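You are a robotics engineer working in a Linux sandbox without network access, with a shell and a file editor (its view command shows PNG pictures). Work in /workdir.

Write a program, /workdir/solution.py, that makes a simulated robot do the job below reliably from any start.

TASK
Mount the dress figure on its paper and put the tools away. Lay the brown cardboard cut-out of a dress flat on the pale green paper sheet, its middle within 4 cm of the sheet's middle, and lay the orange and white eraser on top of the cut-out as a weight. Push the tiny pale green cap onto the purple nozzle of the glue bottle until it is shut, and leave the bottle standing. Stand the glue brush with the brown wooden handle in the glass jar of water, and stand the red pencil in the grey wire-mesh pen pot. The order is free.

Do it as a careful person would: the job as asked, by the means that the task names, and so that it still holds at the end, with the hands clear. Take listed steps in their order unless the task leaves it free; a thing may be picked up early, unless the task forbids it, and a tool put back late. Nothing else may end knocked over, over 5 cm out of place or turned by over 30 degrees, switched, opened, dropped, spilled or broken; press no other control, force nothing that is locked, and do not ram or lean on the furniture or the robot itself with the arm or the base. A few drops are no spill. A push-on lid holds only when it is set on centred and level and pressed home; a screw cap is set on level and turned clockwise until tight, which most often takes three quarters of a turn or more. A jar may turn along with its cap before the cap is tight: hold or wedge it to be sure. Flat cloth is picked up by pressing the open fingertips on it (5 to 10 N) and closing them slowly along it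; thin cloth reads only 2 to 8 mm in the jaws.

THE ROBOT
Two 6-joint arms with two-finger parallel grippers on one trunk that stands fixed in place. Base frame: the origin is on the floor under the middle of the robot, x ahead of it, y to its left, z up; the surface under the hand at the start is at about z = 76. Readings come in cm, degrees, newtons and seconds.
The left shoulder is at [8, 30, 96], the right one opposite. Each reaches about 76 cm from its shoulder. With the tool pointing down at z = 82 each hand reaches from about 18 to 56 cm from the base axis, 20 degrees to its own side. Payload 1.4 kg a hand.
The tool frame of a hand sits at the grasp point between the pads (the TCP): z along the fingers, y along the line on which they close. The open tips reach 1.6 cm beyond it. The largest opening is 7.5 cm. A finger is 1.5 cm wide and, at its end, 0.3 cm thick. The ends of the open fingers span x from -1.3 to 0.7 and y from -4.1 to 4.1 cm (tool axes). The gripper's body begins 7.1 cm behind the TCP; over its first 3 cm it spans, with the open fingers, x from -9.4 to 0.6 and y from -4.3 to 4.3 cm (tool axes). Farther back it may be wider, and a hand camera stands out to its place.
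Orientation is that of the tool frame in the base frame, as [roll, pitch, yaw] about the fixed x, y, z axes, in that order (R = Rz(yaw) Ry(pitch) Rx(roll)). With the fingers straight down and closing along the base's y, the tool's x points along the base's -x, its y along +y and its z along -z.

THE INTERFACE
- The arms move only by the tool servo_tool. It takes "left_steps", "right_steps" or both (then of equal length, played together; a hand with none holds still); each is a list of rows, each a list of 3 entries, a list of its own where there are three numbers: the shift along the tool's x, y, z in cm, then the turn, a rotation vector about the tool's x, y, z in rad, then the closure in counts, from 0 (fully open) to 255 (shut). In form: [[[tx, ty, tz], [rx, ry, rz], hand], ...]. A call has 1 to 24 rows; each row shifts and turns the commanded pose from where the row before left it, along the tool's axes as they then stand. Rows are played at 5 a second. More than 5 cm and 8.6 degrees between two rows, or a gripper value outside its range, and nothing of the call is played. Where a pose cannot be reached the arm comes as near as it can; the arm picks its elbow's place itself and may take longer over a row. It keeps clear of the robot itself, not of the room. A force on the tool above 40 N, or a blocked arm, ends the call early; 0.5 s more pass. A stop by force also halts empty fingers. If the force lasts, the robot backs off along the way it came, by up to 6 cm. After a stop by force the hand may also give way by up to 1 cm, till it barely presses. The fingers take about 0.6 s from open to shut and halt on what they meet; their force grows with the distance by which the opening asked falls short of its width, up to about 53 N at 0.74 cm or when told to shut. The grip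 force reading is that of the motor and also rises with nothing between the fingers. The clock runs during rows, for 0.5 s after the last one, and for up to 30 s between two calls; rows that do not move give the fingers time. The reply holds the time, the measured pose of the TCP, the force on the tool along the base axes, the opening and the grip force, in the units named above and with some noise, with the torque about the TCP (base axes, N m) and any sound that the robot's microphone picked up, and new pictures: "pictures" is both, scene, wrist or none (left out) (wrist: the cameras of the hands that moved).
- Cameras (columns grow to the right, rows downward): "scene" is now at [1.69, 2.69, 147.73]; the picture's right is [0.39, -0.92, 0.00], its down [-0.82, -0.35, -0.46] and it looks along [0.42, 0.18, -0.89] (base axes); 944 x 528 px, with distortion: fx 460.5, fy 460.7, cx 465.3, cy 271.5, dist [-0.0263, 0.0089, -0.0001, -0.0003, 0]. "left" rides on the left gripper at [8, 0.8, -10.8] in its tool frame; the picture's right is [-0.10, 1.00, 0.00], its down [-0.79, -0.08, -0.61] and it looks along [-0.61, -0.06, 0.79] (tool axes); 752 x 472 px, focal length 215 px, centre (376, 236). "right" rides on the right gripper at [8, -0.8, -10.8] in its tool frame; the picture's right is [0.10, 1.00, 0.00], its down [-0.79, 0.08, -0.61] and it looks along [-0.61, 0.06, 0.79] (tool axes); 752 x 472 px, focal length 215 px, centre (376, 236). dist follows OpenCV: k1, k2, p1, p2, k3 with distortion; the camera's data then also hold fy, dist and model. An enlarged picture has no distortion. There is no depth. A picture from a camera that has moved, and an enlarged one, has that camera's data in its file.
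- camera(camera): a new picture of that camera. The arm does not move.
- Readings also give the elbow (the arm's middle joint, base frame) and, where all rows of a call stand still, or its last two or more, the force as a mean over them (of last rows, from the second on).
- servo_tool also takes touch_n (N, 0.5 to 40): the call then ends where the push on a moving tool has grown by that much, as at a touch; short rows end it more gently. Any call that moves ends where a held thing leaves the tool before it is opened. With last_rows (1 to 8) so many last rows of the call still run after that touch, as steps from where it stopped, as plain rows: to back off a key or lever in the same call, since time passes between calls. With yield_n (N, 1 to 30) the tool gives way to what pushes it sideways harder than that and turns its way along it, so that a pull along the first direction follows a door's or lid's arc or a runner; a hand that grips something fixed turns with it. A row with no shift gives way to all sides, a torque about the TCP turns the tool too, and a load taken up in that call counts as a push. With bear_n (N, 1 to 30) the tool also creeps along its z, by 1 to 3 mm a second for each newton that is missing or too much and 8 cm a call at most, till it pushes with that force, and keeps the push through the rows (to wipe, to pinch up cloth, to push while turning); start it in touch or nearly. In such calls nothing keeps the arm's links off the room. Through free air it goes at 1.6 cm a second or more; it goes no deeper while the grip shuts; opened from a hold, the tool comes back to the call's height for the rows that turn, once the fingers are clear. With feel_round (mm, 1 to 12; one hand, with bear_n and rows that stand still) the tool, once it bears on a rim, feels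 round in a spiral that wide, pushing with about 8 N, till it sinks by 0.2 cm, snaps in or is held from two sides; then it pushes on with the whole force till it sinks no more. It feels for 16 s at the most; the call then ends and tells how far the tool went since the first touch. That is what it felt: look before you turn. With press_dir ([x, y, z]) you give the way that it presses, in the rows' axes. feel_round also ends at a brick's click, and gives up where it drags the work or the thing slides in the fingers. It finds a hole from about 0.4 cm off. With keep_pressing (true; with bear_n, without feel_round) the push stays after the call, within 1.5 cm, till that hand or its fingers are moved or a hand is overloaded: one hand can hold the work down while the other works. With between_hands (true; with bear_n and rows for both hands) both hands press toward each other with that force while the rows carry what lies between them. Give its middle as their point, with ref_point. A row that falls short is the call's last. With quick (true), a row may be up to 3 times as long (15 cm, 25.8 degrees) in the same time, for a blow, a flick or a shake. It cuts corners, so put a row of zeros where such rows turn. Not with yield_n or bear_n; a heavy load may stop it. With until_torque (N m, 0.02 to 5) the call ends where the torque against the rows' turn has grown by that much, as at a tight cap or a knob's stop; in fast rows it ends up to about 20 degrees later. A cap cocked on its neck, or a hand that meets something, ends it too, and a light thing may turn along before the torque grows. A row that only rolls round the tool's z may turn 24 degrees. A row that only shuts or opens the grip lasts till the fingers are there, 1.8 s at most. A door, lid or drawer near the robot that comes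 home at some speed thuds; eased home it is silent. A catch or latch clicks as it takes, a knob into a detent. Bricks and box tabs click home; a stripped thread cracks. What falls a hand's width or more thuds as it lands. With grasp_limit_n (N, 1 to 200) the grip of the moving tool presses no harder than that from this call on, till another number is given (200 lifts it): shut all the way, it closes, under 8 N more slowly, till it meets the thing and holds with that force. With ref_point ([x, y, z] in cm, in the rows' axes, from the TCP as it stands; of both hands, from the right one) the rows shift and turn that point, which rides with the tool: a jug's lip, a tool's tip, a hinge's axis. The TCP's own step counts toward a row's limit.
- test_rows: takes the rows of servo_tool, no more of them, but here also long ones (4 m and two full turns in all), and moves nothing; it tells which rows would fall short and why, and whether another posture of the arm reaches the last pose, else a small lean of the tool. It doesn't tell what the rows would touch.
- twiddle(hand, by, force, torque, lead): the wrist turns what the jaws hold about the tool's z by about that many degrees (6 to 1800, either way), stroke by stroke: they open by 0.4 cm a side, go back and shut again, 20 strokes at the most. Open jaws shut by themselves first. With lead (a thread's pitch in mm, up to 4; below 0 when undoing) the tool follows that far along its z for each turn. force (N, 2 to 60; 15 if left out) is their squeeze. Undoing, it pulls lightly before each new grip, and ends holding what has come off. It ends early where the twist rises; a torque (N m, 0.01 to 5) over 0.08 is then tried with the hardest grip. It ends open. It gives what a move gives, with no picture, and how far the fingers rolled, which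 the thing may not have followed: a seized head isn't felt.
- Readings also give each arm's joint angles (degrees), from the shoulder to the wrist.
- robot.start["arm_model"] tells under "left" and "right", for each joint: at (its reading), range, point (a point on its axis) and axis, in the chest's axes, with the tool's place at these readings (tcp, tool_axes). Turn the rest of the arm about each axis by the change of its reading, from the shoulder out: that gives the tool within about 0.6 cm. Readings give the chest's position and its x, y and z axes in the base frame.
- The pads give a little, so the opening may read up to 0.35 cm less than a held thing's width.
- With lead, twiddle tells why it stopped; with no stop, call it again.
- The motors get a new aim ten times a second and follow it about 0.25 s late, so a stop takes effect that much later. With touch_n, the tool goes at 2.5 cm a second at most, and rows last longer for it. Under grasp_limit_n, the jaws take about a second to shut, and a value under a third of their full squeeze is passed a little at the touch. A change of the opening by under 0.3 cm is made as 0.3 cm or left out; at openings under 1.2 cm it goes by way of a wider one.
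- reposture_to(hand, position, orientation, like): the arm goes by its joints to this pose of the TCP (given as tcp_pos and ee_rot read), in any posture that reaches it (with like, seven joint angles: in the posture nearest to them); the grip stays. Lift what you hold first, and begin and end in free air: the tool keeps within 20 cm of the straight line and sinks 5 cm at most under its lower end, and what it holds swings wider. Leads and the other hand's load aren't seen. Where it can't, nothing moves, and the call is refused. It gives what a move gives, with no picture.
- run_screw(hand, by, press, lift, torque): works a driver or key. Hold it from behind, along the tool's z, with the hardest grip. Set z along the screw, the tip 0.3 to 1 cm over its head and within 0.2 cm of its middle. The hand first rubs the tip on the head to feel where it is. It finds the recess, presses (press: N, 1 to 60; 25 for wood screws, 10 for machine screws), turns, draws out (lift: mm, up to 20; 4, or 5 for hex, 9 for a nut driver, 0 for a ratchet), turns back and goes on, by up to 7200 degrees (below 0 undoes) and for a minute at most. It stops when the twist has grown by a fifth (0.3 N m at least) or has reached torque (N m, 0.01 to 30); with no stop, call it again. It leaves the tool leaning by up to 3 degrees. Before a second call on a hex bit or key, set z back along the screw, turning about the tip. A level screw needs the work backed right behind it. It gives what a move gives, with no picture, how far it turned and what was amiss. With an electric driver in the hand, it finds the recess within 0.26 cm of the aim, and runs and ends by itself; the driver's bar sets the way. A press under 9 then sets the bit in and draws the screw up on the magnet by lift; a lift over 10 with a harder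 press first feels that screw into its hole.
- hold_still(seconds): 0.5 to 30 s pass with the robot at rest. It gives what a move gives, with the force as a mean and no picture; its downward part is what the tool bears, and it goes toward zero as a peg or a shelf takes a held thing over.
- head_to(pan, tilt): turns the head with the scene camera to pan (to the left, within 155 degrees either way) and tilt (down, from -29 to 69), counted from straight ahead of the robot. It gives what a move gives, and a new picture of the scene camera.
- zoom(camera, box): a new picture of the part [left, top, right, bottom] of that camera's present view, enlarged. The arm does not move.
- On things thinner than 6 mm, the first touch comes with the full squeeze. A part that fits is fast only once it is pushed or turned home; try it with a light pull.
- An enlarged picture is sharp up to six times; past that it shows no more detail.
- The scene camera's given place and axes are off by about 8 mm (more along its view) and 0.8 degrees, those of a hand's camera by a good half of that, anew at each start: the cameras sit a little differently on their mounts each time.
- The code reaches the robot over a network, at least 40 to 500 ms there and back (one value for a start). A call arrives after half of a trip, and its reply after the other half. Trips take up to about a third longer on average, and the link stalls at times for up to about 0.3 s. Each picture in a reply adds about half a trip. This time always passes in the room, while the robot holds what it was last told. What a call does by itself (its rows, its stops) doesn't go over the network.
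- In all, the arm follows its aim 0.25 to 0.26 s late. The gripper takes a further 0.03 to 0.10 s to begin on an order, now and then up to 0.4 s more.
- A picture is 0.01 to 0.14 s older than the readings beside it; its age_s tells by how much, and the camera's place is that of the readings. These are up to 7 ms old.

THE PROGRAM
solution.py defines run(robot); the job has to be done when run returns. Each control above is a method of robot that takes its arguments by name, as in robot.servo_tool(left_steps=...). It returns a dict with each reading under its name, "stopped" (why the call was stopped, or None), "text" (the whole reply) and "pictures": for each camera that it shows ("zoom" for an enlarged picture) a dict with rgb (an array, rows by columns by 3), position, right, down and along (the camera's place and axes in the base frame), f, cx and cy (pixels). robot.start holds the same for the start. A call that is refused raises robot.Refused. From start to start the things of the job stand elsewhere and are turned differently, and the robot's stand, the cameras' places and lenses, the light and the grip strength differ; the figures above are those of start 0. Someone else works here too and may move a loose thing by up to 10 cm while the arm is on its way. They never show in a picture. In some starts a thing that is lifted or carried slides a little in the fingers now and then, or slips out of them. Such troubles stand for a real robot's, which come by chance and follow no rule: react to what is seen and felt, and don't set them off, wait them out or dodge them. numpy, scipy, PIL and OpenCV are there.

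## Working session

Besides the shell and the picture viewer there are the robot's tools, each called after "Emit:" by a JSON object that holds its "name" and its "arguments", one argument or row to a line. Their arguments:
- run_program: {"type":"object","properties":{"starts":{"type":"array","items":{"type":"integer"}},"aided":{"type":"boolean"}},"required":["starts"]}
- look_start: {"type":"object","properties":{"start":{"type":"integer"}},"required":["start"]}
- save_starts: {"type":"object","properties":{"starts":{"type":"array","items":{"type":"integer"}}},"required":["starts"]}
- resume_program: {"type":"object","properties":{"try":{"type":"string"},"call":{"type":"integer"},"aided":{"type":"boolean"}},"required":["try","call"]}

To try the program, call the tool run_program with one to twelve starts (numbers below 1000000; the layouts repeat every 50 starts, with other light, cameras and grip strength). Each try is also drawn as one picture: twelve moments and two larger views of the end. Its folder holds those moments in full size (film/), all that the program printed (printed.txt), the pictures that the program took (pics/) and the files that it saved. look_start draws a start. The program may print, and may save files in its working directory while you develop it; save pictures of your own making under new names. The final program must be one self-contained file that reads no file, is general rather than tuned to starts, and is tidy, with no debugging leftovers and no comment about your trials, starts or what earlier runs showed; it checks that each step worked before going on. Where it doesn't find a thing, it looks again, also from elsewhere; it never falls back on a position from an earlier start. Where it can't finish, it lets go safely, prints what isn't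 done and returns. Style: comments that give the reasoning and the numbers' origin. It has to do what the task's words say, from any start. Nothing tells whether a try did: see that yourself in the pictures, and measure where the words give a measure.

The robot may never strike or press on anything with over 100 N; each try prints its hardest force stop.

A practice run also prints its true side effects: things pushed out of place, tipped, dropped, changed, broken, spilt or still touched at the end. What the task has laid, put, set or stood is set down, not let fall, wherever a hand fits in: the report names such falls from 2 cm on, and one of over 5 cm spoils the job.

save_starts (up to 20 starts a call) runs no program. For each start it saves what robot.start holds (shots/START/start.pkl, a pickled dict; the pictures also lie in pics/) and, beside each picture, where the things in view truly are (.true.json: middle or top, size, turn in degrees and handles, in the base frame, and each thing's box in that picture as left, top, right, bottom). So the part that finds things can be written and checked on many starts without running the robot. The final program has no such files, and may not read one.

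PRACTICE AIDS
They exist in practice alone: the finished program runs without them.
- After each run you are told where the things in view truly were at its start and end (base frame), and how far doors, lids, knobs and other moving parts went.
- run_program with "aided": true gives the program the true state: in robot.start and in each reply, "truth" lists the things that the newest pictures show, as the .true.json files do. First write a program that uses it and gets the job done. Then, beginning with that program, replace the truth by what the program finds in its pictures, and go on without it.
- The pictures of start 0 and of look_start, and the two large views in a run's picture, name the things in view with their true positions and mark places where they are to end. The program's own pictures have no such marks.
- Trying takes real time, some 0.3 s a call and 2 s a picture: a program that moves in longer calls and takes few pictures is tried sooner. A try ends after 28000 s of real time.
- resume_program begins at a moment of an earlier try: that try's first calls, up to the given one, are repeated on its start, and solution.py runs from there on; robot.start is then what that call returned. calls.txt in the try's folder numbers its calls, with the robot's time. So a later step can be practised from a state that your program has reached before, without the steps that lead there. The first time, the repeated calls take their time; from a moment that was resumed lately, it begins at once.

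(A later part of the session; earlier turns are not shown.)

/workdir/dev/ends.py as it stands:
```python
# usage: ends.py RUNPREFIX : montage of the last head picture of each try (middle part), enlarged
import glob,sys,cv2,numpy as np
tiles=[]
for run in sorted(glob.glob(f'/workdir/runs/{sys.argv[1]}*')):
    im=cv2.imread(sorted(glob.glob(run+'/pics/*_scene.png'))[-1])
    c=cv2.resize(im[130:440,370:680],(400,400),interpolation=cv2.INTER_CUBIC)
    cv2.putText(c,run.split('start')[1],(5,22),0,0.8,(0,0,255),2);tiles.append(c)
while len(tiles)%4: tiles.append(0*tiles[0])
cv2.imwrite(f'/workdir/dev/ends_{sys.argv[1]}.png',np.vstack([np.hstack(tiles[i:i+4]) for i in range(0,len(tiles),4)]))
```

```bash
cd /workdir && python3 dev/ends.py 039; ls -la dev/ends_039.png; cat runs/039_start500/calls.txt | head -250
```

```text
-rw-r--r-- 1 agent agent 1965928 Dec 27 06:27 dev/ends_039.png
1 1.9 s servo_tool
2 4.8 s servo_tool
3 5.0 s camera
4 5.4 s camera
5 10.1 s servo_tool
6 10.3 s camera
7 10.7 s camera
8 14.9 s servo_tool
9 18.7 s servo_tool
10 18.9 s camera
11 19.3 s camera
12 23.5 s servo_tool
13 23.8 s camera
14 24.1 s camera
15 27.4 s servo_tool
16 27.7 s camera
17 28.1 s camera
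18 33.8 s servo_tool
19 35.2 s head_to
20 44.0 s reposture_to
21 44.9 s reposture_to
22 50.2 s servo_tool
23 56.1 s servo_tool
24 56.3 s camera
25 58.2 s servo_tool
26 60.6 s servo_tool
27 62.1 s servo_tool
28 66.3 s servo_tool
29 68.2 s servo_tool
30 74.4 s servo_tool
31 74.7 s camera
32 77.0 s servo_tool
33 78.6 s servo_tool
34 78.8 s camera
35 80.3 s servo_tool
36 81.5 s servo_tool
37 83.4 s servo_tool
38 85.2 s servo_tool
39 91.3 s servo_tool
40 91.6 s camera
41 102.2 s servo_tool
42 106.3 s servo_tool
43 110.1 s servo_tool
44 110.3 s camera
45 110.7 s zoom
46 111.1 s camera
47 112.9 s servo_tool
48 115.4 s servo_tool
49 117.0 s servo_tool
50 121.4 s servo_tool
51 125.5 s servo_tool
52 129.7 s servo_tool
53 131.7 s servo_tool
54 135.8 s servo_tool
55 139.4 s servo_tool
56 139.6 s camera
57 147.1 s servo_tool
58 151.2 s servo_tool
59 154.8 s servo_tool
60 155.1 s camera
61 155.4 s zoom
62 155.8 s camera
63 157.6 s servo_tool
64 158.9 s servo_tool
65 160.5 s servo_tool
66 162.9 s servo_tool
67 164.5 s servo_tool
68 169.5 s servo_tool
69 174.3 s servo_tool
70 176.4 s servo_tool
71 180.5 s servo_tool
72 184.0 s servo_tool
73 184.3 s camera
74 189.8 s servo_tool
75 194.4 s servo_tool
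76 198.6 s servo_tool
77 198.8 s camera
78 199.2 s zoom
79 201.1 s servo_tool
80 203.7 s servo_tool
81 205.2 s servo_tool
82 209.4 s servo_tool
83 213.5 s servo_tool
84 217.7 s servo_tool
85 219.6 s servo_tool
86 223.9 s servo_tool
87 227.7 s servo_tool
88 227.9 s camera
89 229.7 s servo_tool
90 233.5 s servo_tool
91 236.8 s servo_tool
92 237.1 s camera
93 237.6 s zoom
94 241.6 s servo_tool
95 244.7 s servo_tool
96 245.0 s camera
97 246.5 s servo_tool
98 250.4 s servo_tool
99 253.9 s servo_tool
100 254.2 s camera
101 254.5 s zoom
102 257.1 s servo_tool
103 258.4 s servo_tool
104 259.8 s servo_tool
105 261.5 s servo_tool
106 266.3 s servo_tool
107 268.3 s servo_tool
108 273.5 s servo_tool
109 278.1 s servo_tool
110 278.3 s camera
111 280.4 s servo_tool
112 282.0 s servo_tool
113 282.4 s camera
114 283.8 s servo_tool
115 284.9 s servo_tool
116 287.1 s servo_tool
117 288.8 s servo_tool
118 292.7 s servo_tool
119 295.9 s servo_tool
120 296.1 s camera
121 297.9 s servo_tool
122 303.4 s servo_tool
123 303.6 s camera
124 304.0 s zoom
125 305.7 s servo_tool
126 307.1 s servo_tool
127 308.4 s servo_tool
128 309.8 s servo_tool
129 311.8 s servo_tool
130 313.1 s servo_tool
131 315.7 s servo_tool
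132 317.6 s servo_tool
133 323.5 s servo_tool
134 328.9 s servo_tool
135 329.1 s camera
136 329.5 s zoom
137 331.2 s servo_tool
138 332.6 s servo_tool
139 333.9 s servo_tool
140 335.3 s servo_tool
141 336.6 s servo_tool
142 339.2 s servo_tool
143 341.9 s servo_tool
144 343.5 s servo_tool
145 344.7 s servo_tool
146 345.8 s servo_tool
147 347.8 s servo_tool
148 349.5 s servo_tool
149 353.9 s servo_tool
150 358.1 s servo_tool
151 358.3 s camera
152 361.1 s servo_tool
153 365.9 s servo_tool
154 366.1 s camera
155 367.9 s servo_tool
156 369.2 s servo_tool
157 371.5 s servo_tool
158 373.1 s servo_tool
159 375.5 s servo_tool
160 377.2 s servo_tool
161 382.8 s servo_tool
162 387.7 s servo_tool
163 388.0 s camera
164 388.4 s zoom
165 388.9 s camera
166 393.2 s servo_tool
167 395.8 s servo_tool
168 397.5 s servo_tool
169 399.1 s servo_tool
170 400.7 s servo_tool
171 402.2 s servo_tool
172 403.6 s servo_tool
173 405.2 s servo_tool
174 405.5 s camera
175 405.9 s camera
176 406.3 s zoom
177 407.7 s servo_tool
178 408.8 s servo_tool
179 411.0 s servo_tool
180 414.8 s servo_tool
181 418.0 s servo_tool
182 418.2 s camera
183 419.9 s servo_tool
184 423.9 s servo_tool
185 424.2 s camera
186 426.1 s servo_tool
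187 427.5 s servo_tool
188 428.9 s servo_tool
189 431.2 s servo_tool
190 432.8 s servo_tool
191 435.1 s servo_tool
192 437.1 s servo_tool
193 443.2 s servo_tool
194 448.5 s servo_tool
195 448.8 s camera
196 449.1 s zoom
197 449.6 s camera
198 453.0 s servo_tool
199 455.4 s servo_tool
200 457.1 s servo_tool
201 458.7 s servo_tool
202 460.2 s servo_tool
203 461.6 s servo_tool
204 463.0 s servo_tool
205 464.5 s servo_tool
206 464.8 s camera
207 465.2 s camera
208 465.6 s zoom
209 466.8 s servo_tool
210 467.9 s servo_tool
211 469.7 s servo_tool
212 473.8 s servo_tool
213 477.3 s servo_tool
214 477.6 s camera
```

View /workdir/dev/ends_039.png

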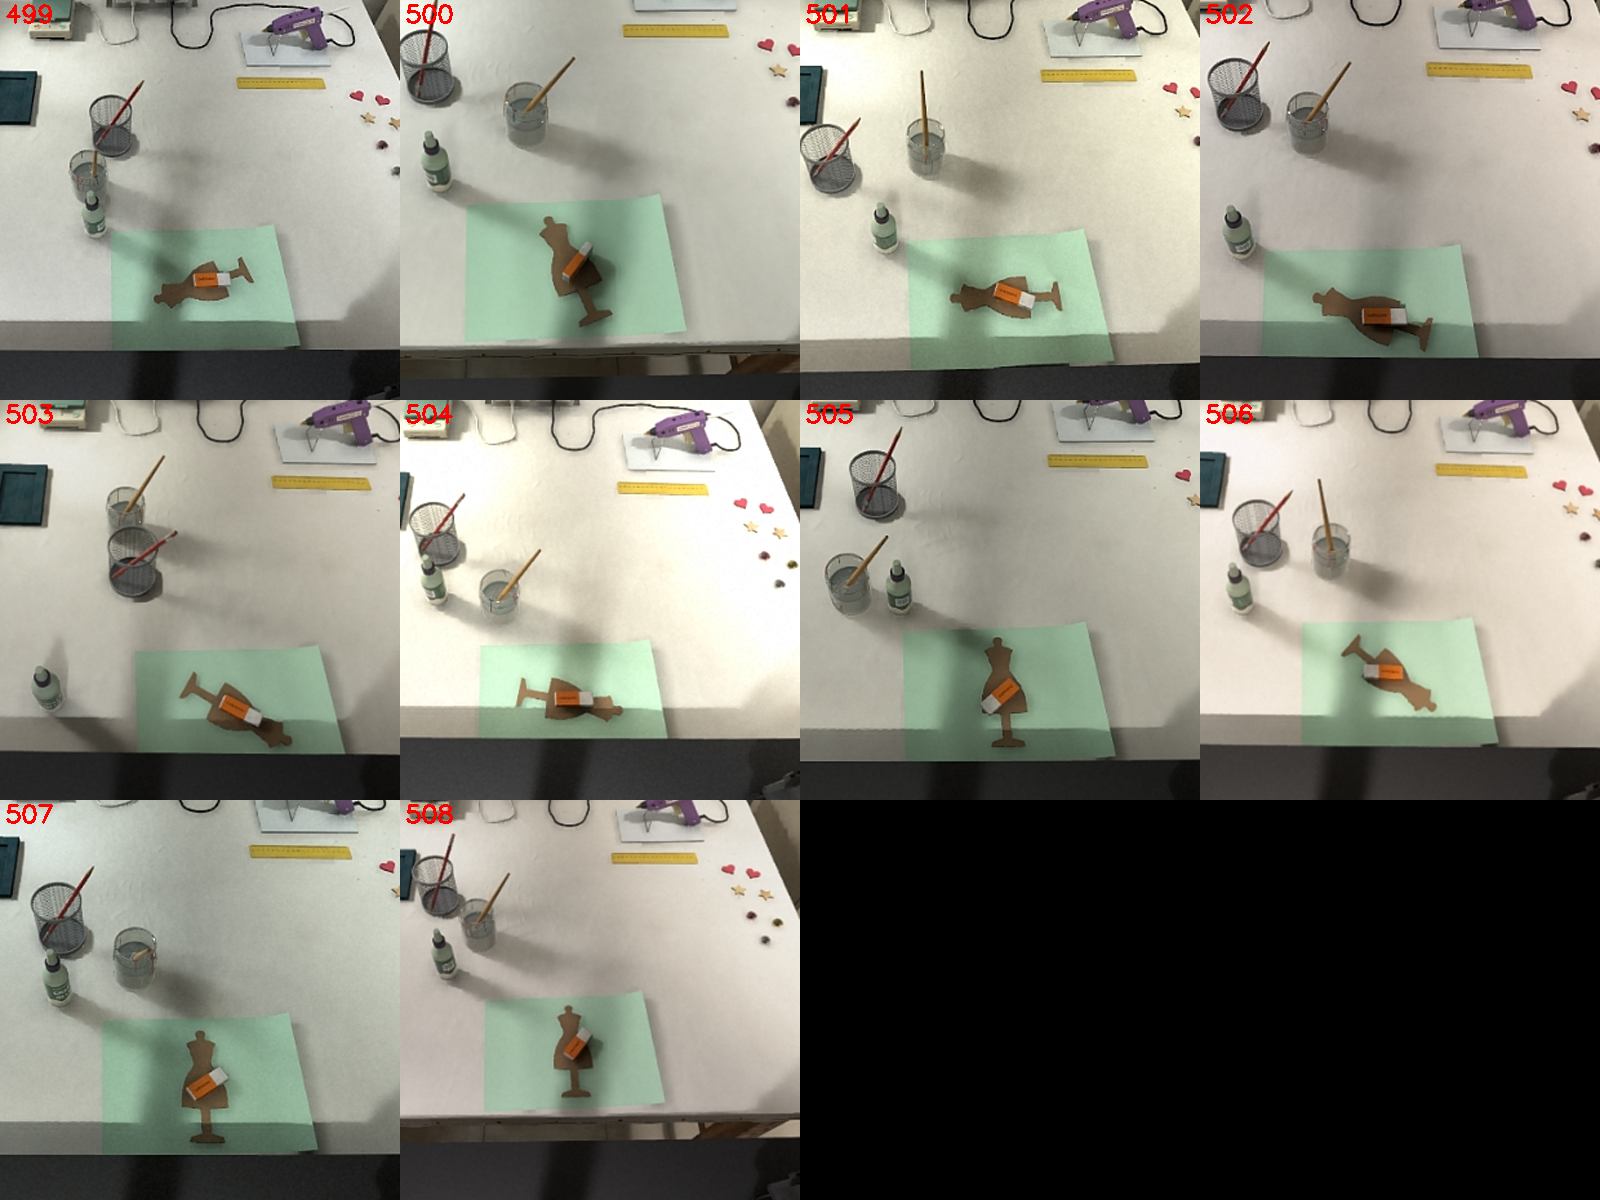

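View /workdir/runs/039_start500/film.png

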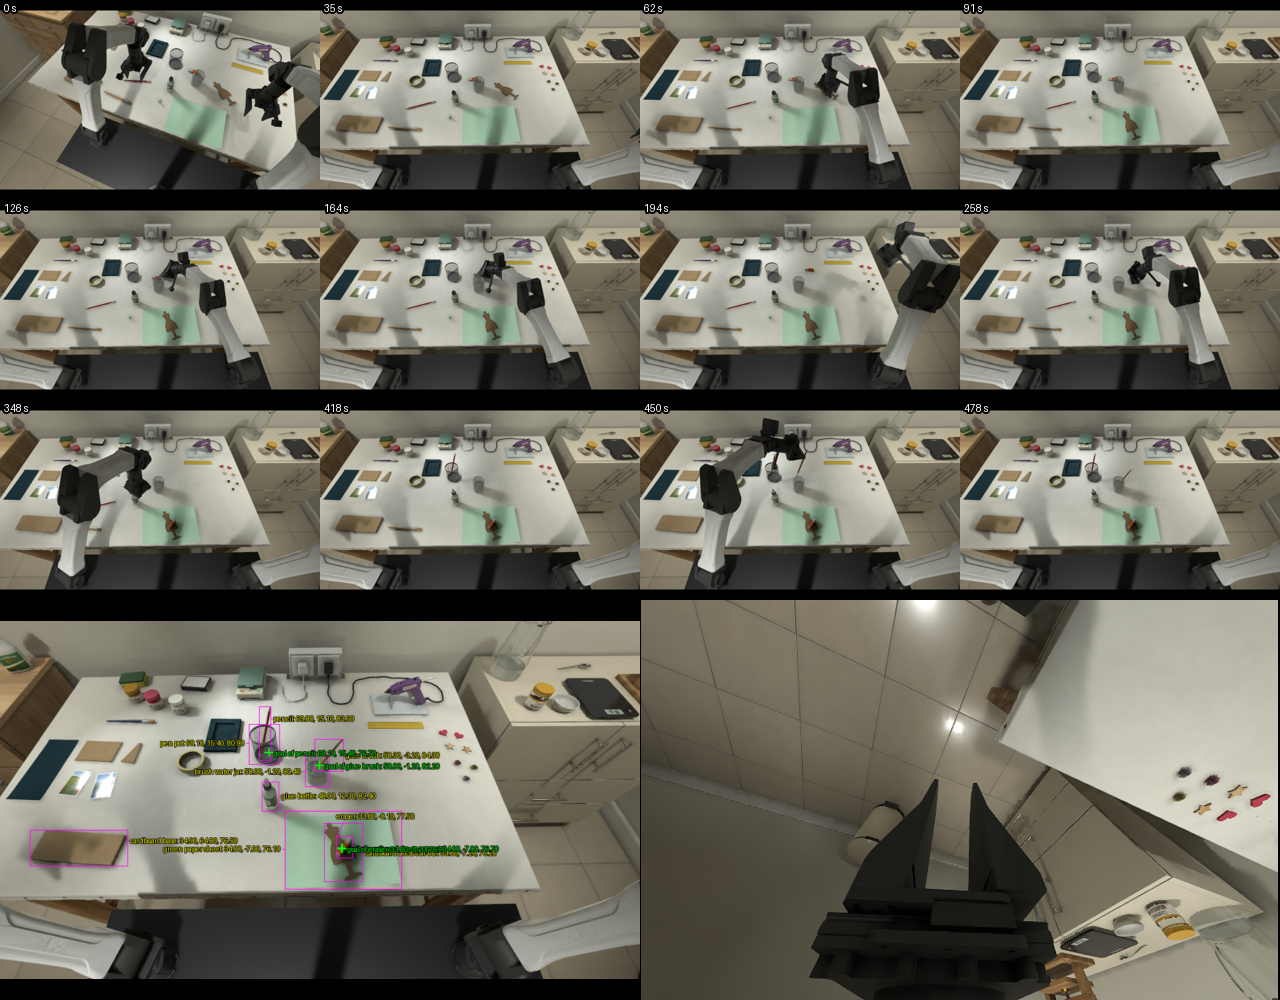

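```bash
cd /workdir && cat dev/parts/50_job.py dev/parts/40_scout.py; ls runs/039_start500/pics | grep -v json | tr '\n' ' '
```

```text
# ---------------------------------------------------------------- the job

class Job:
    """Does the steps one by one, looking after each, and tries again what is not done."""

    TRIES = 7                           # for each step, counting the moves that only prepare it
    EASY = 4.5                          # a plan that costs more is near a limit or an obstacle

    def __init__(self, robot):
        # The standing things are sought first, so that no part of theirs is taken for a small thing.
        self.things = things = [Thing(name) for name in ("bottle", "pot", "jar", "sheet", "cut-out", "eraser",
                                                         "pencil", "brush")] + [Thing("cap", "fallen cap")]
        bottle, pot, jar, sheet, figure, eraser, pencil, brush, cap = things
        self.rig = Rig(robot)
        self.scout = Scout(self.rig, things)
        self.mounting = MountFigure(figure, sheet, things)
        self.weighing = WeighDown(eraser, self.mounting, things)
        # The sticks come last, as they make the vessels taller.
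        self.steps = [self.mounting, self.weighing, CapBottle(cap, bottle, things),
                      StandIn(pencil, pot, things), StandIn(brush, jar, things)]
        self.held = None                # (step, arm, hold) while a thing is in a hand

    def approach(self, thing, arm, hold, opening, leeway):
        """Brings the hand to 2 cm above its hold on a thing; returns the thing's pose that the hand goes by.

        That is the pose as measured from above or, where the arm is at the end of its room,
        one that is up to `leeway` nearer to the pose planned for.
        """
        planned, shape = thing.pose, thing.shape
        tool = tool_at(planned, hold)
        arm.open(opening)
        arm.travel(Space(arm, self.things, opening), arm.chain.solve(tool.p + HOVER * UP, tool.R))
        if not self.scout.measure(thing, arm):
            thing.shown = np.inf
            raise Trouble(f"the {thing.name} is not to be seen from above")
        shares, turned = np.linspace(0, 1, 9)[:, None], rotvec(planned.R @ thing.R.T)
        places = Poses(thing.p + shares * (planned.p - thing.p), rot(shares * turned) @ thing.R)
        tools = tool_at(places, hold)
        costs = best_pose(Space(arm, [other for other in self.things if other is not thing], opening), tools, HOVER)
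        off = norm(tools.p - tools.p[0]) / leeway
        best = np.argmin(np.where(off <= 1, costs + 3 * off, np.inf))
        if thing.shape is not shape or norm(turned) > rad(20) or not costs[best] < costs[-1] + 3:
            raise Trouble(f"the {thing.name} lies otherwise than planned for")
        arm.slide(tools.p[best] + 2.0 * UP, tools.R[best])
        arm.settle(tools.p[best] + 2.0 * UP, 0.15, 0.7)
        thing.shown, thing.laid, thing.vessel = np.inf, False, None
        return places[best]

    def rake(self, thing, arm, holds):
        """Draws the fingertips through `holds`, bearing down with 2.5 N and pulling against 1.5 N of friction."""
        path = tool_at(self.approach(thing, arm, holds[0], 0.0, 1.0), holds)
        tool, path = path[0], path[1:]
        arm.touch_down(tool.p, tool.R)
        stroke = (path.p[-1] - tool.p) * [1, 1, 0]
        commands = arm.commands(arm.reach(path.p + (arm.pose[0] - tool.p) * UP, path.R), 0.2)
        self.rig.send({arm: list(commands + arm.lead(1.5 * unit(stroke) - 2.5 * UP))})
        thing.p = thing.p + stroke - 1.2 * unit(stroke)
        arm.slide(path.p[-1] + HOVER * UP, path.R[-1])

    def gripping(self, step, arm):
        return arm.closure == 255 and step.grip.widths[0] < arm.width < step.grip.widths[1]

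    def carrying(self):
        """The room for the loaded arm. A flat thing is kept low where the way is known to be free."""
        step, arm, hold = self.held
        known = all(other.p is not None or other.fast for other in step.others)
        floor = TABLE + 3 if step.thing.shape.flat and known else Space.FLOOR
        return Space(arm, step.others, arm.width, load_spheres(step.thing.shape, hold), floor)

    def pick(self, step, arm, hold):
        thing, grip = step.thing, step.grip
        tool = tool_at(self.approach(thing, arm, hold, grip.opening, 0.5), hold)
        if grip.touches:
            arm.touch_down(tool.p, tool.R)
            if step.on_sheet(tool):
                arm.lift_off()          # tips that bear on paper would bunch it up and take it along
        else:
            arm.slide(tool.p, tool.R, 0.15)
            arm.settle(tool.p, 0.15, 0.25)
        hold = held_at(Poses(*arm.pose), thing)
        hold.p[1] = 0                   # the jaws centre what they shut on
        arm.shut(grip.squeeze)
        if not self.gripping(step, arm):
            raise Trouble(f"the jaws did not close on the {thing.name}")
        self.held = step, arm, hold
        lifts = tool.p + np.outer([HOVER, LOW - thing.shape.level], UP)
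        gaps = self.carrying().gaps(arm.reach(lifts, tool.R))[0]
        arm.slide(lifts[int(gaps[0] < min(0.8, gaps[1] - 0.3))], tool.R)

    def bring(self, step):
        """Carries the held thing to above its place, and returns the tool's pose for setting it down."""
        thing, target = step.thing, step.target
        trusted = step.sheltered        # the plate and the arm hide that target, and each way in is a risk
        for _ in range(6):
            _, arm, hold = self.held
            tool = step.release(arm, hold)
            if not np.isfinite(tool.cost):
                raise Trouble(f"this hold does not take the {thing.name} to its place")
            space, above = self.carrying(), arm.reach(tool.p + step.rise * UP, tool.R)
            changed = None
            if thing.shape.stick and space.obscurity(above, hold) > Scout.DIM:
                self.scout.make_way(space, above, lambda q: space.obscurity(q, hold))
                changed = self.scout.slid(thing, arm, hold)
            if not changed:
                arm.travel(space, above, 0.7)
                arm.settle(tool.p + step.rise * UP, 0.25, 0.6)
                changed = self.scout.slid(thing, arm, hold)
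            if not self.gripping(step, arm):
                raise Trouble(f"the {thing.name} has slipped out")
            if changed:
                self.held = step, arm, changed
                continue
            if target is None:
                return tool
            before = target.p
            if not self.scout.measure(target, arm) and not trusted:      # it has been moved, or the arm hides it
                if not self.scout.refind(target, space):
                    raise Trouble(f"the {target.name} is not where it was")
                trusted = norm(target.p - before) < 1.2
            elif norm(target.p - before) < 1.2:
                return Poses(tool.p + target.p - before, tool.R)
        raise Trouble(f"the {thing.name} or its place keeps shifting")

    def put(self, step):
        """Sets the held thing down; it is let go only if it has come down well, and its target is still there."""
        thing, target = step.thing, step.target
        for attempt in range(3):
            tool = self.bring(step)
            _, arm, hold = self.held
            with contextlib.suppress(Trouble):
                if step.set_down(arm, tool) and (attempt > 0 or target is None or thing.fast or not (
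                        self.scout.remains(target, arm) < 0.45 or self.scout.slid(thing, arm, hold))):
                    break
            arm.slide(tool.p + step.rise * UP, tool.R, 0.2)     # straight back, out of the vessel or off the nozzle
        else:
            raise Trouble(f"the {thing.name} does not go into its place")
        thing.p, thing.R = None if thing.fast else tool.p + tool.R @ hold.p, tool.R @ hold.R
        thing.laid, thing.vessel = True, target if isinstance(step, StandIn) else None
        self.held = None
        step.leave(arm, tool)

    def work(self, step):
        """Does a step, or where that is hard a move that makes it easier."""
        arms, room = self.rig.arms, self.scout.room()
        if step is self.mounting and self.weighing.thing.p is not None and self.weighing.met():
            step = SetAside(self.weighing, arms, room)          # the figure is to be laid anew, under its weight
        if step.thing.shape.flat and min(step.grasp_costs(arm).min() for arm in arms) > self.EASY:
            cost, *rake = plan_rake(step, arms, room)
            if cost < step.plan(arms)[0] + 2:
                return self.rake(step.thing, *rake)
        cost, arm, hold = step.plan(arms)
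        if cost > self.EASY and step.target:
            relay = SetAside(step, arms, room)
            other, *grasp = relay.plan(arms)
            if other < min(cost - 2, 20):
                step, (arm, hold) = relay, grasp
        if arm is None:
            raise Trouble(f"no arm can take the {step.thing.name} to its place")
        self.pick(step, arm, hold)
        self.put(step)

    def let_go(self):
        """After trouble: sets down what is still held, and lifts the open hands off the table."""
        if self.held:
            step, arm, _ = self.held
            self.rig.send({arm: [arm.command]}, rest=3)         # jaws that have lost their thing need time to shut
            if self.gripping(step, arm):
                try:
                    self.put(SetAside(step, self.rig.arms, self.scout.room()))
                except Trouble:
                    p, R = arm.pose
                    if self.gripping(step, arm):
                        arm.touch_down(p, R, p[2] - TABLE)
            if self.held:
                self.held, step.thing.p = None, None
        for arm in self.rig.arms:
            p, R = arm.pose
            if arm.closure == 255:
                arm.open(min(arm.width + 2.5, arm.FULL), 2)
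            if p[2] < TABLE + HOVER:
                arm.slide(p + 3 * UP, R)

    def do(self):
        tries, troubled = dict.fromkeys(self.steps, 0), False
        for _ in range((self.TRIES + 1) * len(self.steps)):
            try:
                if troubled:
                    troubled = False
                    self.let_go()
                self.scout.review()
                due = [step for step in self.steps if step.ready() and not step.done() and tries[step] < self.TRIES]
                if not due:
                    break
                tries[due[0]] += 1
                self.work(due[0])
            except (Trouble, ValueError) as trouble:        # numpy's ValueError: nothing was left to choose from
                print(f"Looking again: {trouble}")
                troubled = True
        undone = [step.text for step in self.steps if not step.done()]
        print("Not done: " + "; ".join(undone) if undone else "Done: all five steps are checked.")


def run(robot):
    Job(robot).do()


# ---------------------------------------------------------------- keeping track of the things

def best_fit(shape, views, guesses, last):
    """Fits each guess (p, R, moves) to the three views that show it best.

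    All views vote for the winner; a near tie goes to the one that lies like the `last` attitude.
    Returns its scores, with a loose and with a close outline, and its pose.
    """
    def scores(p, R):
        return np.array([shape.score(view, p, R, shape.step)[0] for view in views])

    def clearest(p, R):
        return [views[k] for k in np.argsort(-scores(p, R))[:3]]

    fits = [(*shape.refine(clearest(p, R), p, R, moves, [shape.step]), moves) for p, R, moves in guesses]
    alike = [0 if last is None else abs(R[:, 0] @ last[:, 0]) for _, R, _ in fits]
    p, R, moves = fits[np.argmax([scores(p, R).sum() for p, R, _ in fits] + 0.05 * np.array(alike))]
    clear, loose = clearest(p, R), np.sort(scores(p, R))[-3:].mean()
    p, R = shape.refine(clear, p, R, moves, [shape.step / 2, shape.step / 4])
    return loose, np.mean([shape.score(view, p, R, shape.step / 2) for view in clear]), p, R


def leanings(stick, views):
    """Guesses for a stick in its vessel: one end on the bottom, the shaft within the rim."""
    shape, (_, depth, radius) = stick.shape, stick.vessel.shape.bulk[0]
    inner = radius - 0.8
    yaw, back, side, out = grid(YAWS, np.array([-0.5, 0.1, 0.5, 1]) * inner, [-1.5, 0, 1.5], [0, inner / 2, inner])
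    foot = apply(turn(2, yaw), np.column_stack([-back, side, np.full(len(yaw), 0.5)]))
    down = unit(foot - out[:, None] * heading(yaw) - depth * UP)
    across = unit(np.cross(UP, down))
    p, R = stick.vessel.p + foot - shape.bulk[0][1] * down, np.stack([down, across, np.cross(down, across)], -1)
    scores = sum(shape.score(view, p, R, shape.step) for view in views)
    return [(p[k], R[k], np.diag([0.3, 0.3, 0, 0.03, 0.03, 0])[[0, 1, 3, 4]]) for k in np.argsort(-scores)[:3]]


class Scout:
    """Looks for the things, and looks again before and after they are handled."""

    # Postures of the right arm, in degrees; the left one mirrors them. Those of the sweep show
    # the table from many sides and turn each joint widely, which the calibration needs.
    RAISED, PARKED = rad([0, 24, 78, 76, 0, 0]), rad([-75, 18, 81, 81, 0, 0])
    SWEEP = rad([[35, 5, 100, 62, 40, 30], [-15, 8, 108, 80, -35, 50], [32, -5, 112, 64, 20, -85],
                 [5, 25, 85, 25, -30, -40], [-5, 50, 30, 80, 5, -70]])
    AREA = np.array([40.0, 0.0]), 62.0      # a circle round all that the arms reach
    DIM = 0.55                              # with more obscurity, half of a held stick is hidden
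    MOVED = 13.0                            # a loose thing may be moved by 10 cm

    def __init__(self, rig, things):
        self.rig, self.things = rig, things
        self.scene, self.sweeps = None, 0

    def posture(self, arm, q):
        return q * ([-1, 1, 1, 1, -1, -1] if arm.side == "left" else 1) + arm.offset

    def park(self):
        """Swings the empty arms out to their sides, clear of each other and of the head's view."""
        for arm in self.rig.arms:
            q = self.posture(arm, self.PARKED)
            if np.abs(arm.q - q).max() > rad(5):
                arm.travel(Space(arm, self.things, arm.width), q)
            if not arm.anchored:
                arm.anchor()

    def sweep(self):
        """Pictures from both hands, taken from farther out each time; it ends with the arms parked."""
        rig, views = self.rig, []

        def go(q):
            rig.send({arm: arm.commands(self.posture(arm, q), 1.0) for arm in rig.arms}, rest=1)

        # Later sweeps keep higher, as a stick may stand in its vessel by then.
        outward = rad([-12 * (self.sweeps % 3), -6 * min(self.sweeps, 1), 0, 0, 0, 0])
        self.sweeps += 1
        go(self.RAISED)
        for q in self.SWEEP:
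            go(q + outward)
            views += [rig.look(arm) for arm in rig.arms]
        go(self.PARKED)
        return views

    def peek(self, arm, point):
        """A picture from low down that shows 10 cm in under the robot's plate, round a point."""
        space = Space(arm, self.things, arm.width)
        q = np.random.default_rng(0).uniform(arm.chain.low, arm.chain.high, (200000, 6))
        p, R = arm.chain.pose(q)
        eye = p + apply(R, arm.mount[0])
        sight = apply(inverse(R @ arm.mount[1]), unit(point - eye))
        under = (PLATE_LEVELS[0] - TABLE) * (eye[:, 0] - EDGE) / np.maximum(eye[:, 2] - PLATE_LEVELS[0], 1)
        good = (under > 10) & (sight[:, 2] > 0.8) & (sight[:, 1] < -0.25)      # the fingers fill the lower half
        q, distance = q[good], norm(point - eye[good])
        cost = np.where(space.gaps(q)[1] > TABLE + 10, distance + 10 * space.strain(q), np.inf)
        if not np.isfinite(cost).any():
            return []
        arm.travel(space, q[cost.argmin()])
        view = self.rig.look(arm)
        self.park()
        return [view]

    def calibrate(self):
        """Fits arms and cameras to each other, and returns the pictures that it took for that."""
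        rig, views = self.rig, []
        for _ in range(3):
            views += self.sweep()
            picture = rig.robot.head_to(pan=0, tilt=58)["pictures"]["scene"]
            scene = rig.view(picture)
            rig.calibration.set_reference(scene, camera_pose(picture))
            if rig.calibration.fit(views) >= 30:        # twice the unknowns of an arm
                self.scene = scene
                return views
        raise Trouble("the cameras' pictures do not agree")

    def review(self):
        """Brings all poses up to date: by the head where that will do, else with the hands' cameras too."""
        views = self.calibrate() if self.scene is None else []
        self.park()
        if not views:
            self.scene = self.rig.look()
        for thing in self.things:
            if thing.p is not None and thing.score(self.scene) < thing.shown - 0.12:
                # From one side, a stick that leans looks like one that lies.
                if not self.spot(thing, [self.scene], [] if thing.vessel else [self.scene], thing.p, self.MOVED):
                    thing.p = None
        for _ in range(2):
            lost = [thing for thing in self.things if thing.p is None and not thing.fast]
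            if lost:
                views = [self.scene] + (views or self.sweep())
                for thing in lost:
                    any(self.spot(thing, views, sources, *self.AREA) for sources in (views[:1], views[1:]))
                for thing in lost:
                    if thing.name == "sheet" and thing.p is not None and thing.p[0] < EDGE + 5:
                        low = [view for arm in self.rig.arms for view in self.peek(arm, thing.p)]
                        self.spot(thing, views + low, views[:1] + low, thing.p, self.MOVED)
                views = []
        for thing in self.things:
            if thing.p is not None:
                thing.shown = thing.score(self.scene)

    def guesses(self, thing, shape, views, sources, middle, radius):
        """Likely poses: the last one, or those in its vessel, and what the sources show where nothing else stands."""
        standing = [other for other in self.things if other is not thing and other.standing]
        found = [(p, R, shape.slides) for view in sources for p, R in shape.search(view, middle, radius)
                 if shape.flat or all(norm(p - other.p) > other.shape.reach for other in standing)]
        if thing.vessel:
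            return found + (leanings(thing, views) if thing.vessel.p is not None else [])
        return found + ([(thing.p, thing.R, shape.slides)] if thing.p is not None and shape is thing.shape else [])

    def spot(self, thing, views, *search):
        """Takes over the best fit that is a clear sighting; less will do where the thing is expected."""
        fits = []
        for shape in thing.shapes:
            guesses = self.guesses(thing, shape, views, *search)
            if guesses:
                loose, close, p, R = best_fit(shape, views, guesses, thing.R)
                expected = abs(R[2, 0]) > 0.7 if thing.vessel else thing.p is not None and norm(p - thing.p) < 1.2
                # Over the robot's plate the head sees the table only from 2.5 cm beyond its edge.
                bare = np.mean((p + shape.edges[0].points @ R.T)[:, 0] > EDGE + 2.5)
                share = max(bare, 0.75) if not expected else 0.8 if thing.vessel else 0.65 * max(bare, 0.4)
                if loose >= share * shape.sure:
                    if shape.symmetry == np.pi and thing.R is not None and R[:, 0] @ thing.R[:, 0] < 0:
                        R = R @ turn(2, np.pi)      # it looks the same, and a planned hold stays good
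                    # One picture hardly tells an upright cap from a fallen one, so the last shape has a lead.
                    fits.append((close + 0.05 * (shape is thing.shape), shape, p, R))
        if fits:
            _, thing.shape, thing.p, thing.R = max(fits, key=lambda fit: fit[0])
        return bool(fits)

    def past(self, arm, view):
        """A picture of the head's without the part that the arm covers now."""
        centres, radii = Space(arm, [], arm.width).spheres(arm.q)
        return view.veiled(centres, radii + 1.0)

    def make_way(self, space, near, blindness):
        """Takes the arm to a clear, high posture close to `near`, where `blindness` of the postures is least."""
        q = near + np.random.default_rng(0).normal(0, rad([35, 20, 25, 20, 30, 15]), (2000, 6))
        q = q[np.isfinite(space.strain(q)) & (space.chain.pose(q)[0][:, 0] > 2 * EDGE)]     # clear of the other arm
        low = ramp(space.gaps(q)[1], Space.FLOOR, Space.FLOOR - 5)
        cost = 8 * blindness(q) + space.strain(q) + 8 * low + 2 * norm(q - near)
        space.arm.travel(space, q[cost.argmin()], 0.7)

    def refind(self, thing, space):
        """Moves the arm out of the way and looks round a thing's last place with the head; tells if it is seen."""
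        around = thing.p + np.vstack([reach * heading(YAWS) for reach in (2, 10)])
        self.make_way(space, space.arm.q, lambda q: space.hidden(q, around))
        self.scene, thing.shown = self.past(space.arm, self.rig.look()), np.inf
        return self.spot(thing, [self.scene], [self.scene], thing.p, self.MOVED)

    def remains(self, thing, arm):
        """How much of the outline that the head saw of a thing it sees still; NaN if the arm hides too much."""
        before, now = (thing.score(self.past(arm, view)) for view in (self.scene, self.rig.look()))
        return now / before if before > 0.15 else np.nan

    def measure(self, thing, arm):
        """With the hand above a thing: measures it anew, or at least makes sure that it has stayed.

        A hand's camera sees too little of the sheet, and takes shadows for glass or mesh.
        """
        if thing.shape.edges[0].colour not in ("sheet", "grey"):
            view, before, small = self.rig.look(arm), thing.p, thing.shape.reach < 3
            if small:
                view = self.rig.zoom(view, thing.p + thing.shape.cores[0], 4)
            if self.spot(thing, [view], [view] if small else [], before, 2.5):
                # A glancing view tells the distance badly, as a slight error in height makes a large one there.
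                sight = unit(thing.p + thing.shape.cores[0] - view.p)
                level = unit(sight * [1, 1, 0])
                thing.p = thing.p + level * ((before - thing.p) @ level) * ramp(np.arccos(-sight[2]), rad(55), rad(70))
                thing.shown = thing.score(self.scene)
                return True
        return self.remains(thing, arm) > 0.7

    def slid(self, thing, arm, hold):
        """The new hold if a stick has pivoted between the pads or slid along itself, else None.

        The hand's camera lies in the plane of both motions, so the head has to help.
        """
        if not thing.shape.stick or Space(arm, [], arm.width).obscurity(arm.q, hold) > self.DIM:
            return None
        p, R = arm.pose
        # Without enlargement a shaded stick is too thin to show its colour.
        views = self.rig.look(arm), self.past(arm, self.rig.zoom(self.scene, p + R @ hold.p, 12))
        pivot, shift = grid(rad(np.arange(-45, 46, 1.5)), np.arange(-4, 4.1, 0.5))
        axis, pads = hold.R[:, 0], 0.8 * UP
        holds = Poses(pads + apply(turn(1, pivot), hold.p - pads + np.outer(shift, axis)), turn(1, pivot) @ hold.R)
        places = Poses(p + apply(R, holds.p), R @ holds.R)
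        hand, head = (thing.shape.shaft_score(view, places) for view in views)
        scores = head + 0.5 * hand - 0.03 * np.abs(shift)       # only the ends tell a shift, and they are faint
        best = scores.argmax()
        near = np.all([norm(holds.p - hold.p + tip * (holds.R[..., 0] - axis)) < 1.1 for tip in (-9, 9)], 0)
        return holds[best] if head[best] > 0.25 and scores[best] > scores[near].max() + 0.08 else None

    def room(self):
        """A function that tells how far points are from anything but bare table, in the head's last picture."""
        x, y = np.meshgrid(np.arange(0, 100, 0.5), np.arange(-80, 80, 0.5))
        bare = sample(self.scene.colour("bare"), self.scene.project(np.stack([x, y, 0 * x + TABLE], -1))) > 0.5
        distance = np.float32(0.5 * ndimage.distance_transform_edt(bare))
        return lambda points: sample(distance, 2 * (points[..., :2] + [0, 80]))
000_left.png 000_right.png 000_scene.png 003_left.png 005_right.png 008_left.png 009_right.png 013_left.png 014_right.png 016_left.png 018_right.png 020_left.png 021_right.png 024_scene.png 032_right.png 042_scene.png 045_scene.png 053_scene.png 059_right.png 060_zoom.png 061_scene.png 074_scene.png 079_right.png 081_zoom.png 082_scene.png 096_scene.png 101_right.png 102_zoom.png 114_scene.png 118_right.png 119_zoom.png 123_scene.png 127_right.png 128_zoom.png 139_right.png 142_scene.png 149_scene.png 152_left.png 153_zoom.png 166_left.png 167_zoom.png 183_scene.png 186_left.png 196_left.png 197_zoom.png 198_scene.png 207_scene.png 208_left.png 209_zoom.png 215_scene.png 218_left.png 229_left.png 230_zoom.png 231_scene.png 240_scene.png 241_left.png 242_zoom.png 248_scene.png 
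```

```bash
cd /workdir && python3 - <<'E'
import cv2, numpy as np
d='runs/039_start500/pics/'
names=['060_zoom','081_zoom','102_zoom','119_zoom','128_zoom','139_right']
ims=[]
for n in names:
    im=cv2.imread(d+n+'.png'); h,w=im.shape[:2]
    s=500/max(h,w); im=cv2.resize(im,None,fx=s,fy=s); c=np.zeros((500,500,3),np.uint8); c[:im.shape[0],:im.shape[1]]=im
    cv2.putText(c,n,(5,25),0,0.8,(0,0,255),2); ims.append(c)
sc=[]
for n in ['024_scene','053_scene','074_scene','096_scene','114_scene','123_scene']:
    im=cv2.imread(d+n+'.png')[120:245,500:625]
    c=cv2.resize(im,(500,500),interpolation=cv2.INTER_CUBIC); cv2.putText(c,n,(5,25),0,0.8,(0,0,255),2); sc.append(c)
cv2.imwrite('dev/m500.png',np.vstack([np.hstack(ims[:3]),np.hstack(ims[3:]),np.hstack(sc[:3]),np.hstack(sc[3:])])[::1,::1])
E
```

```text
(no output)
```

View /workdir/dev/m500.png

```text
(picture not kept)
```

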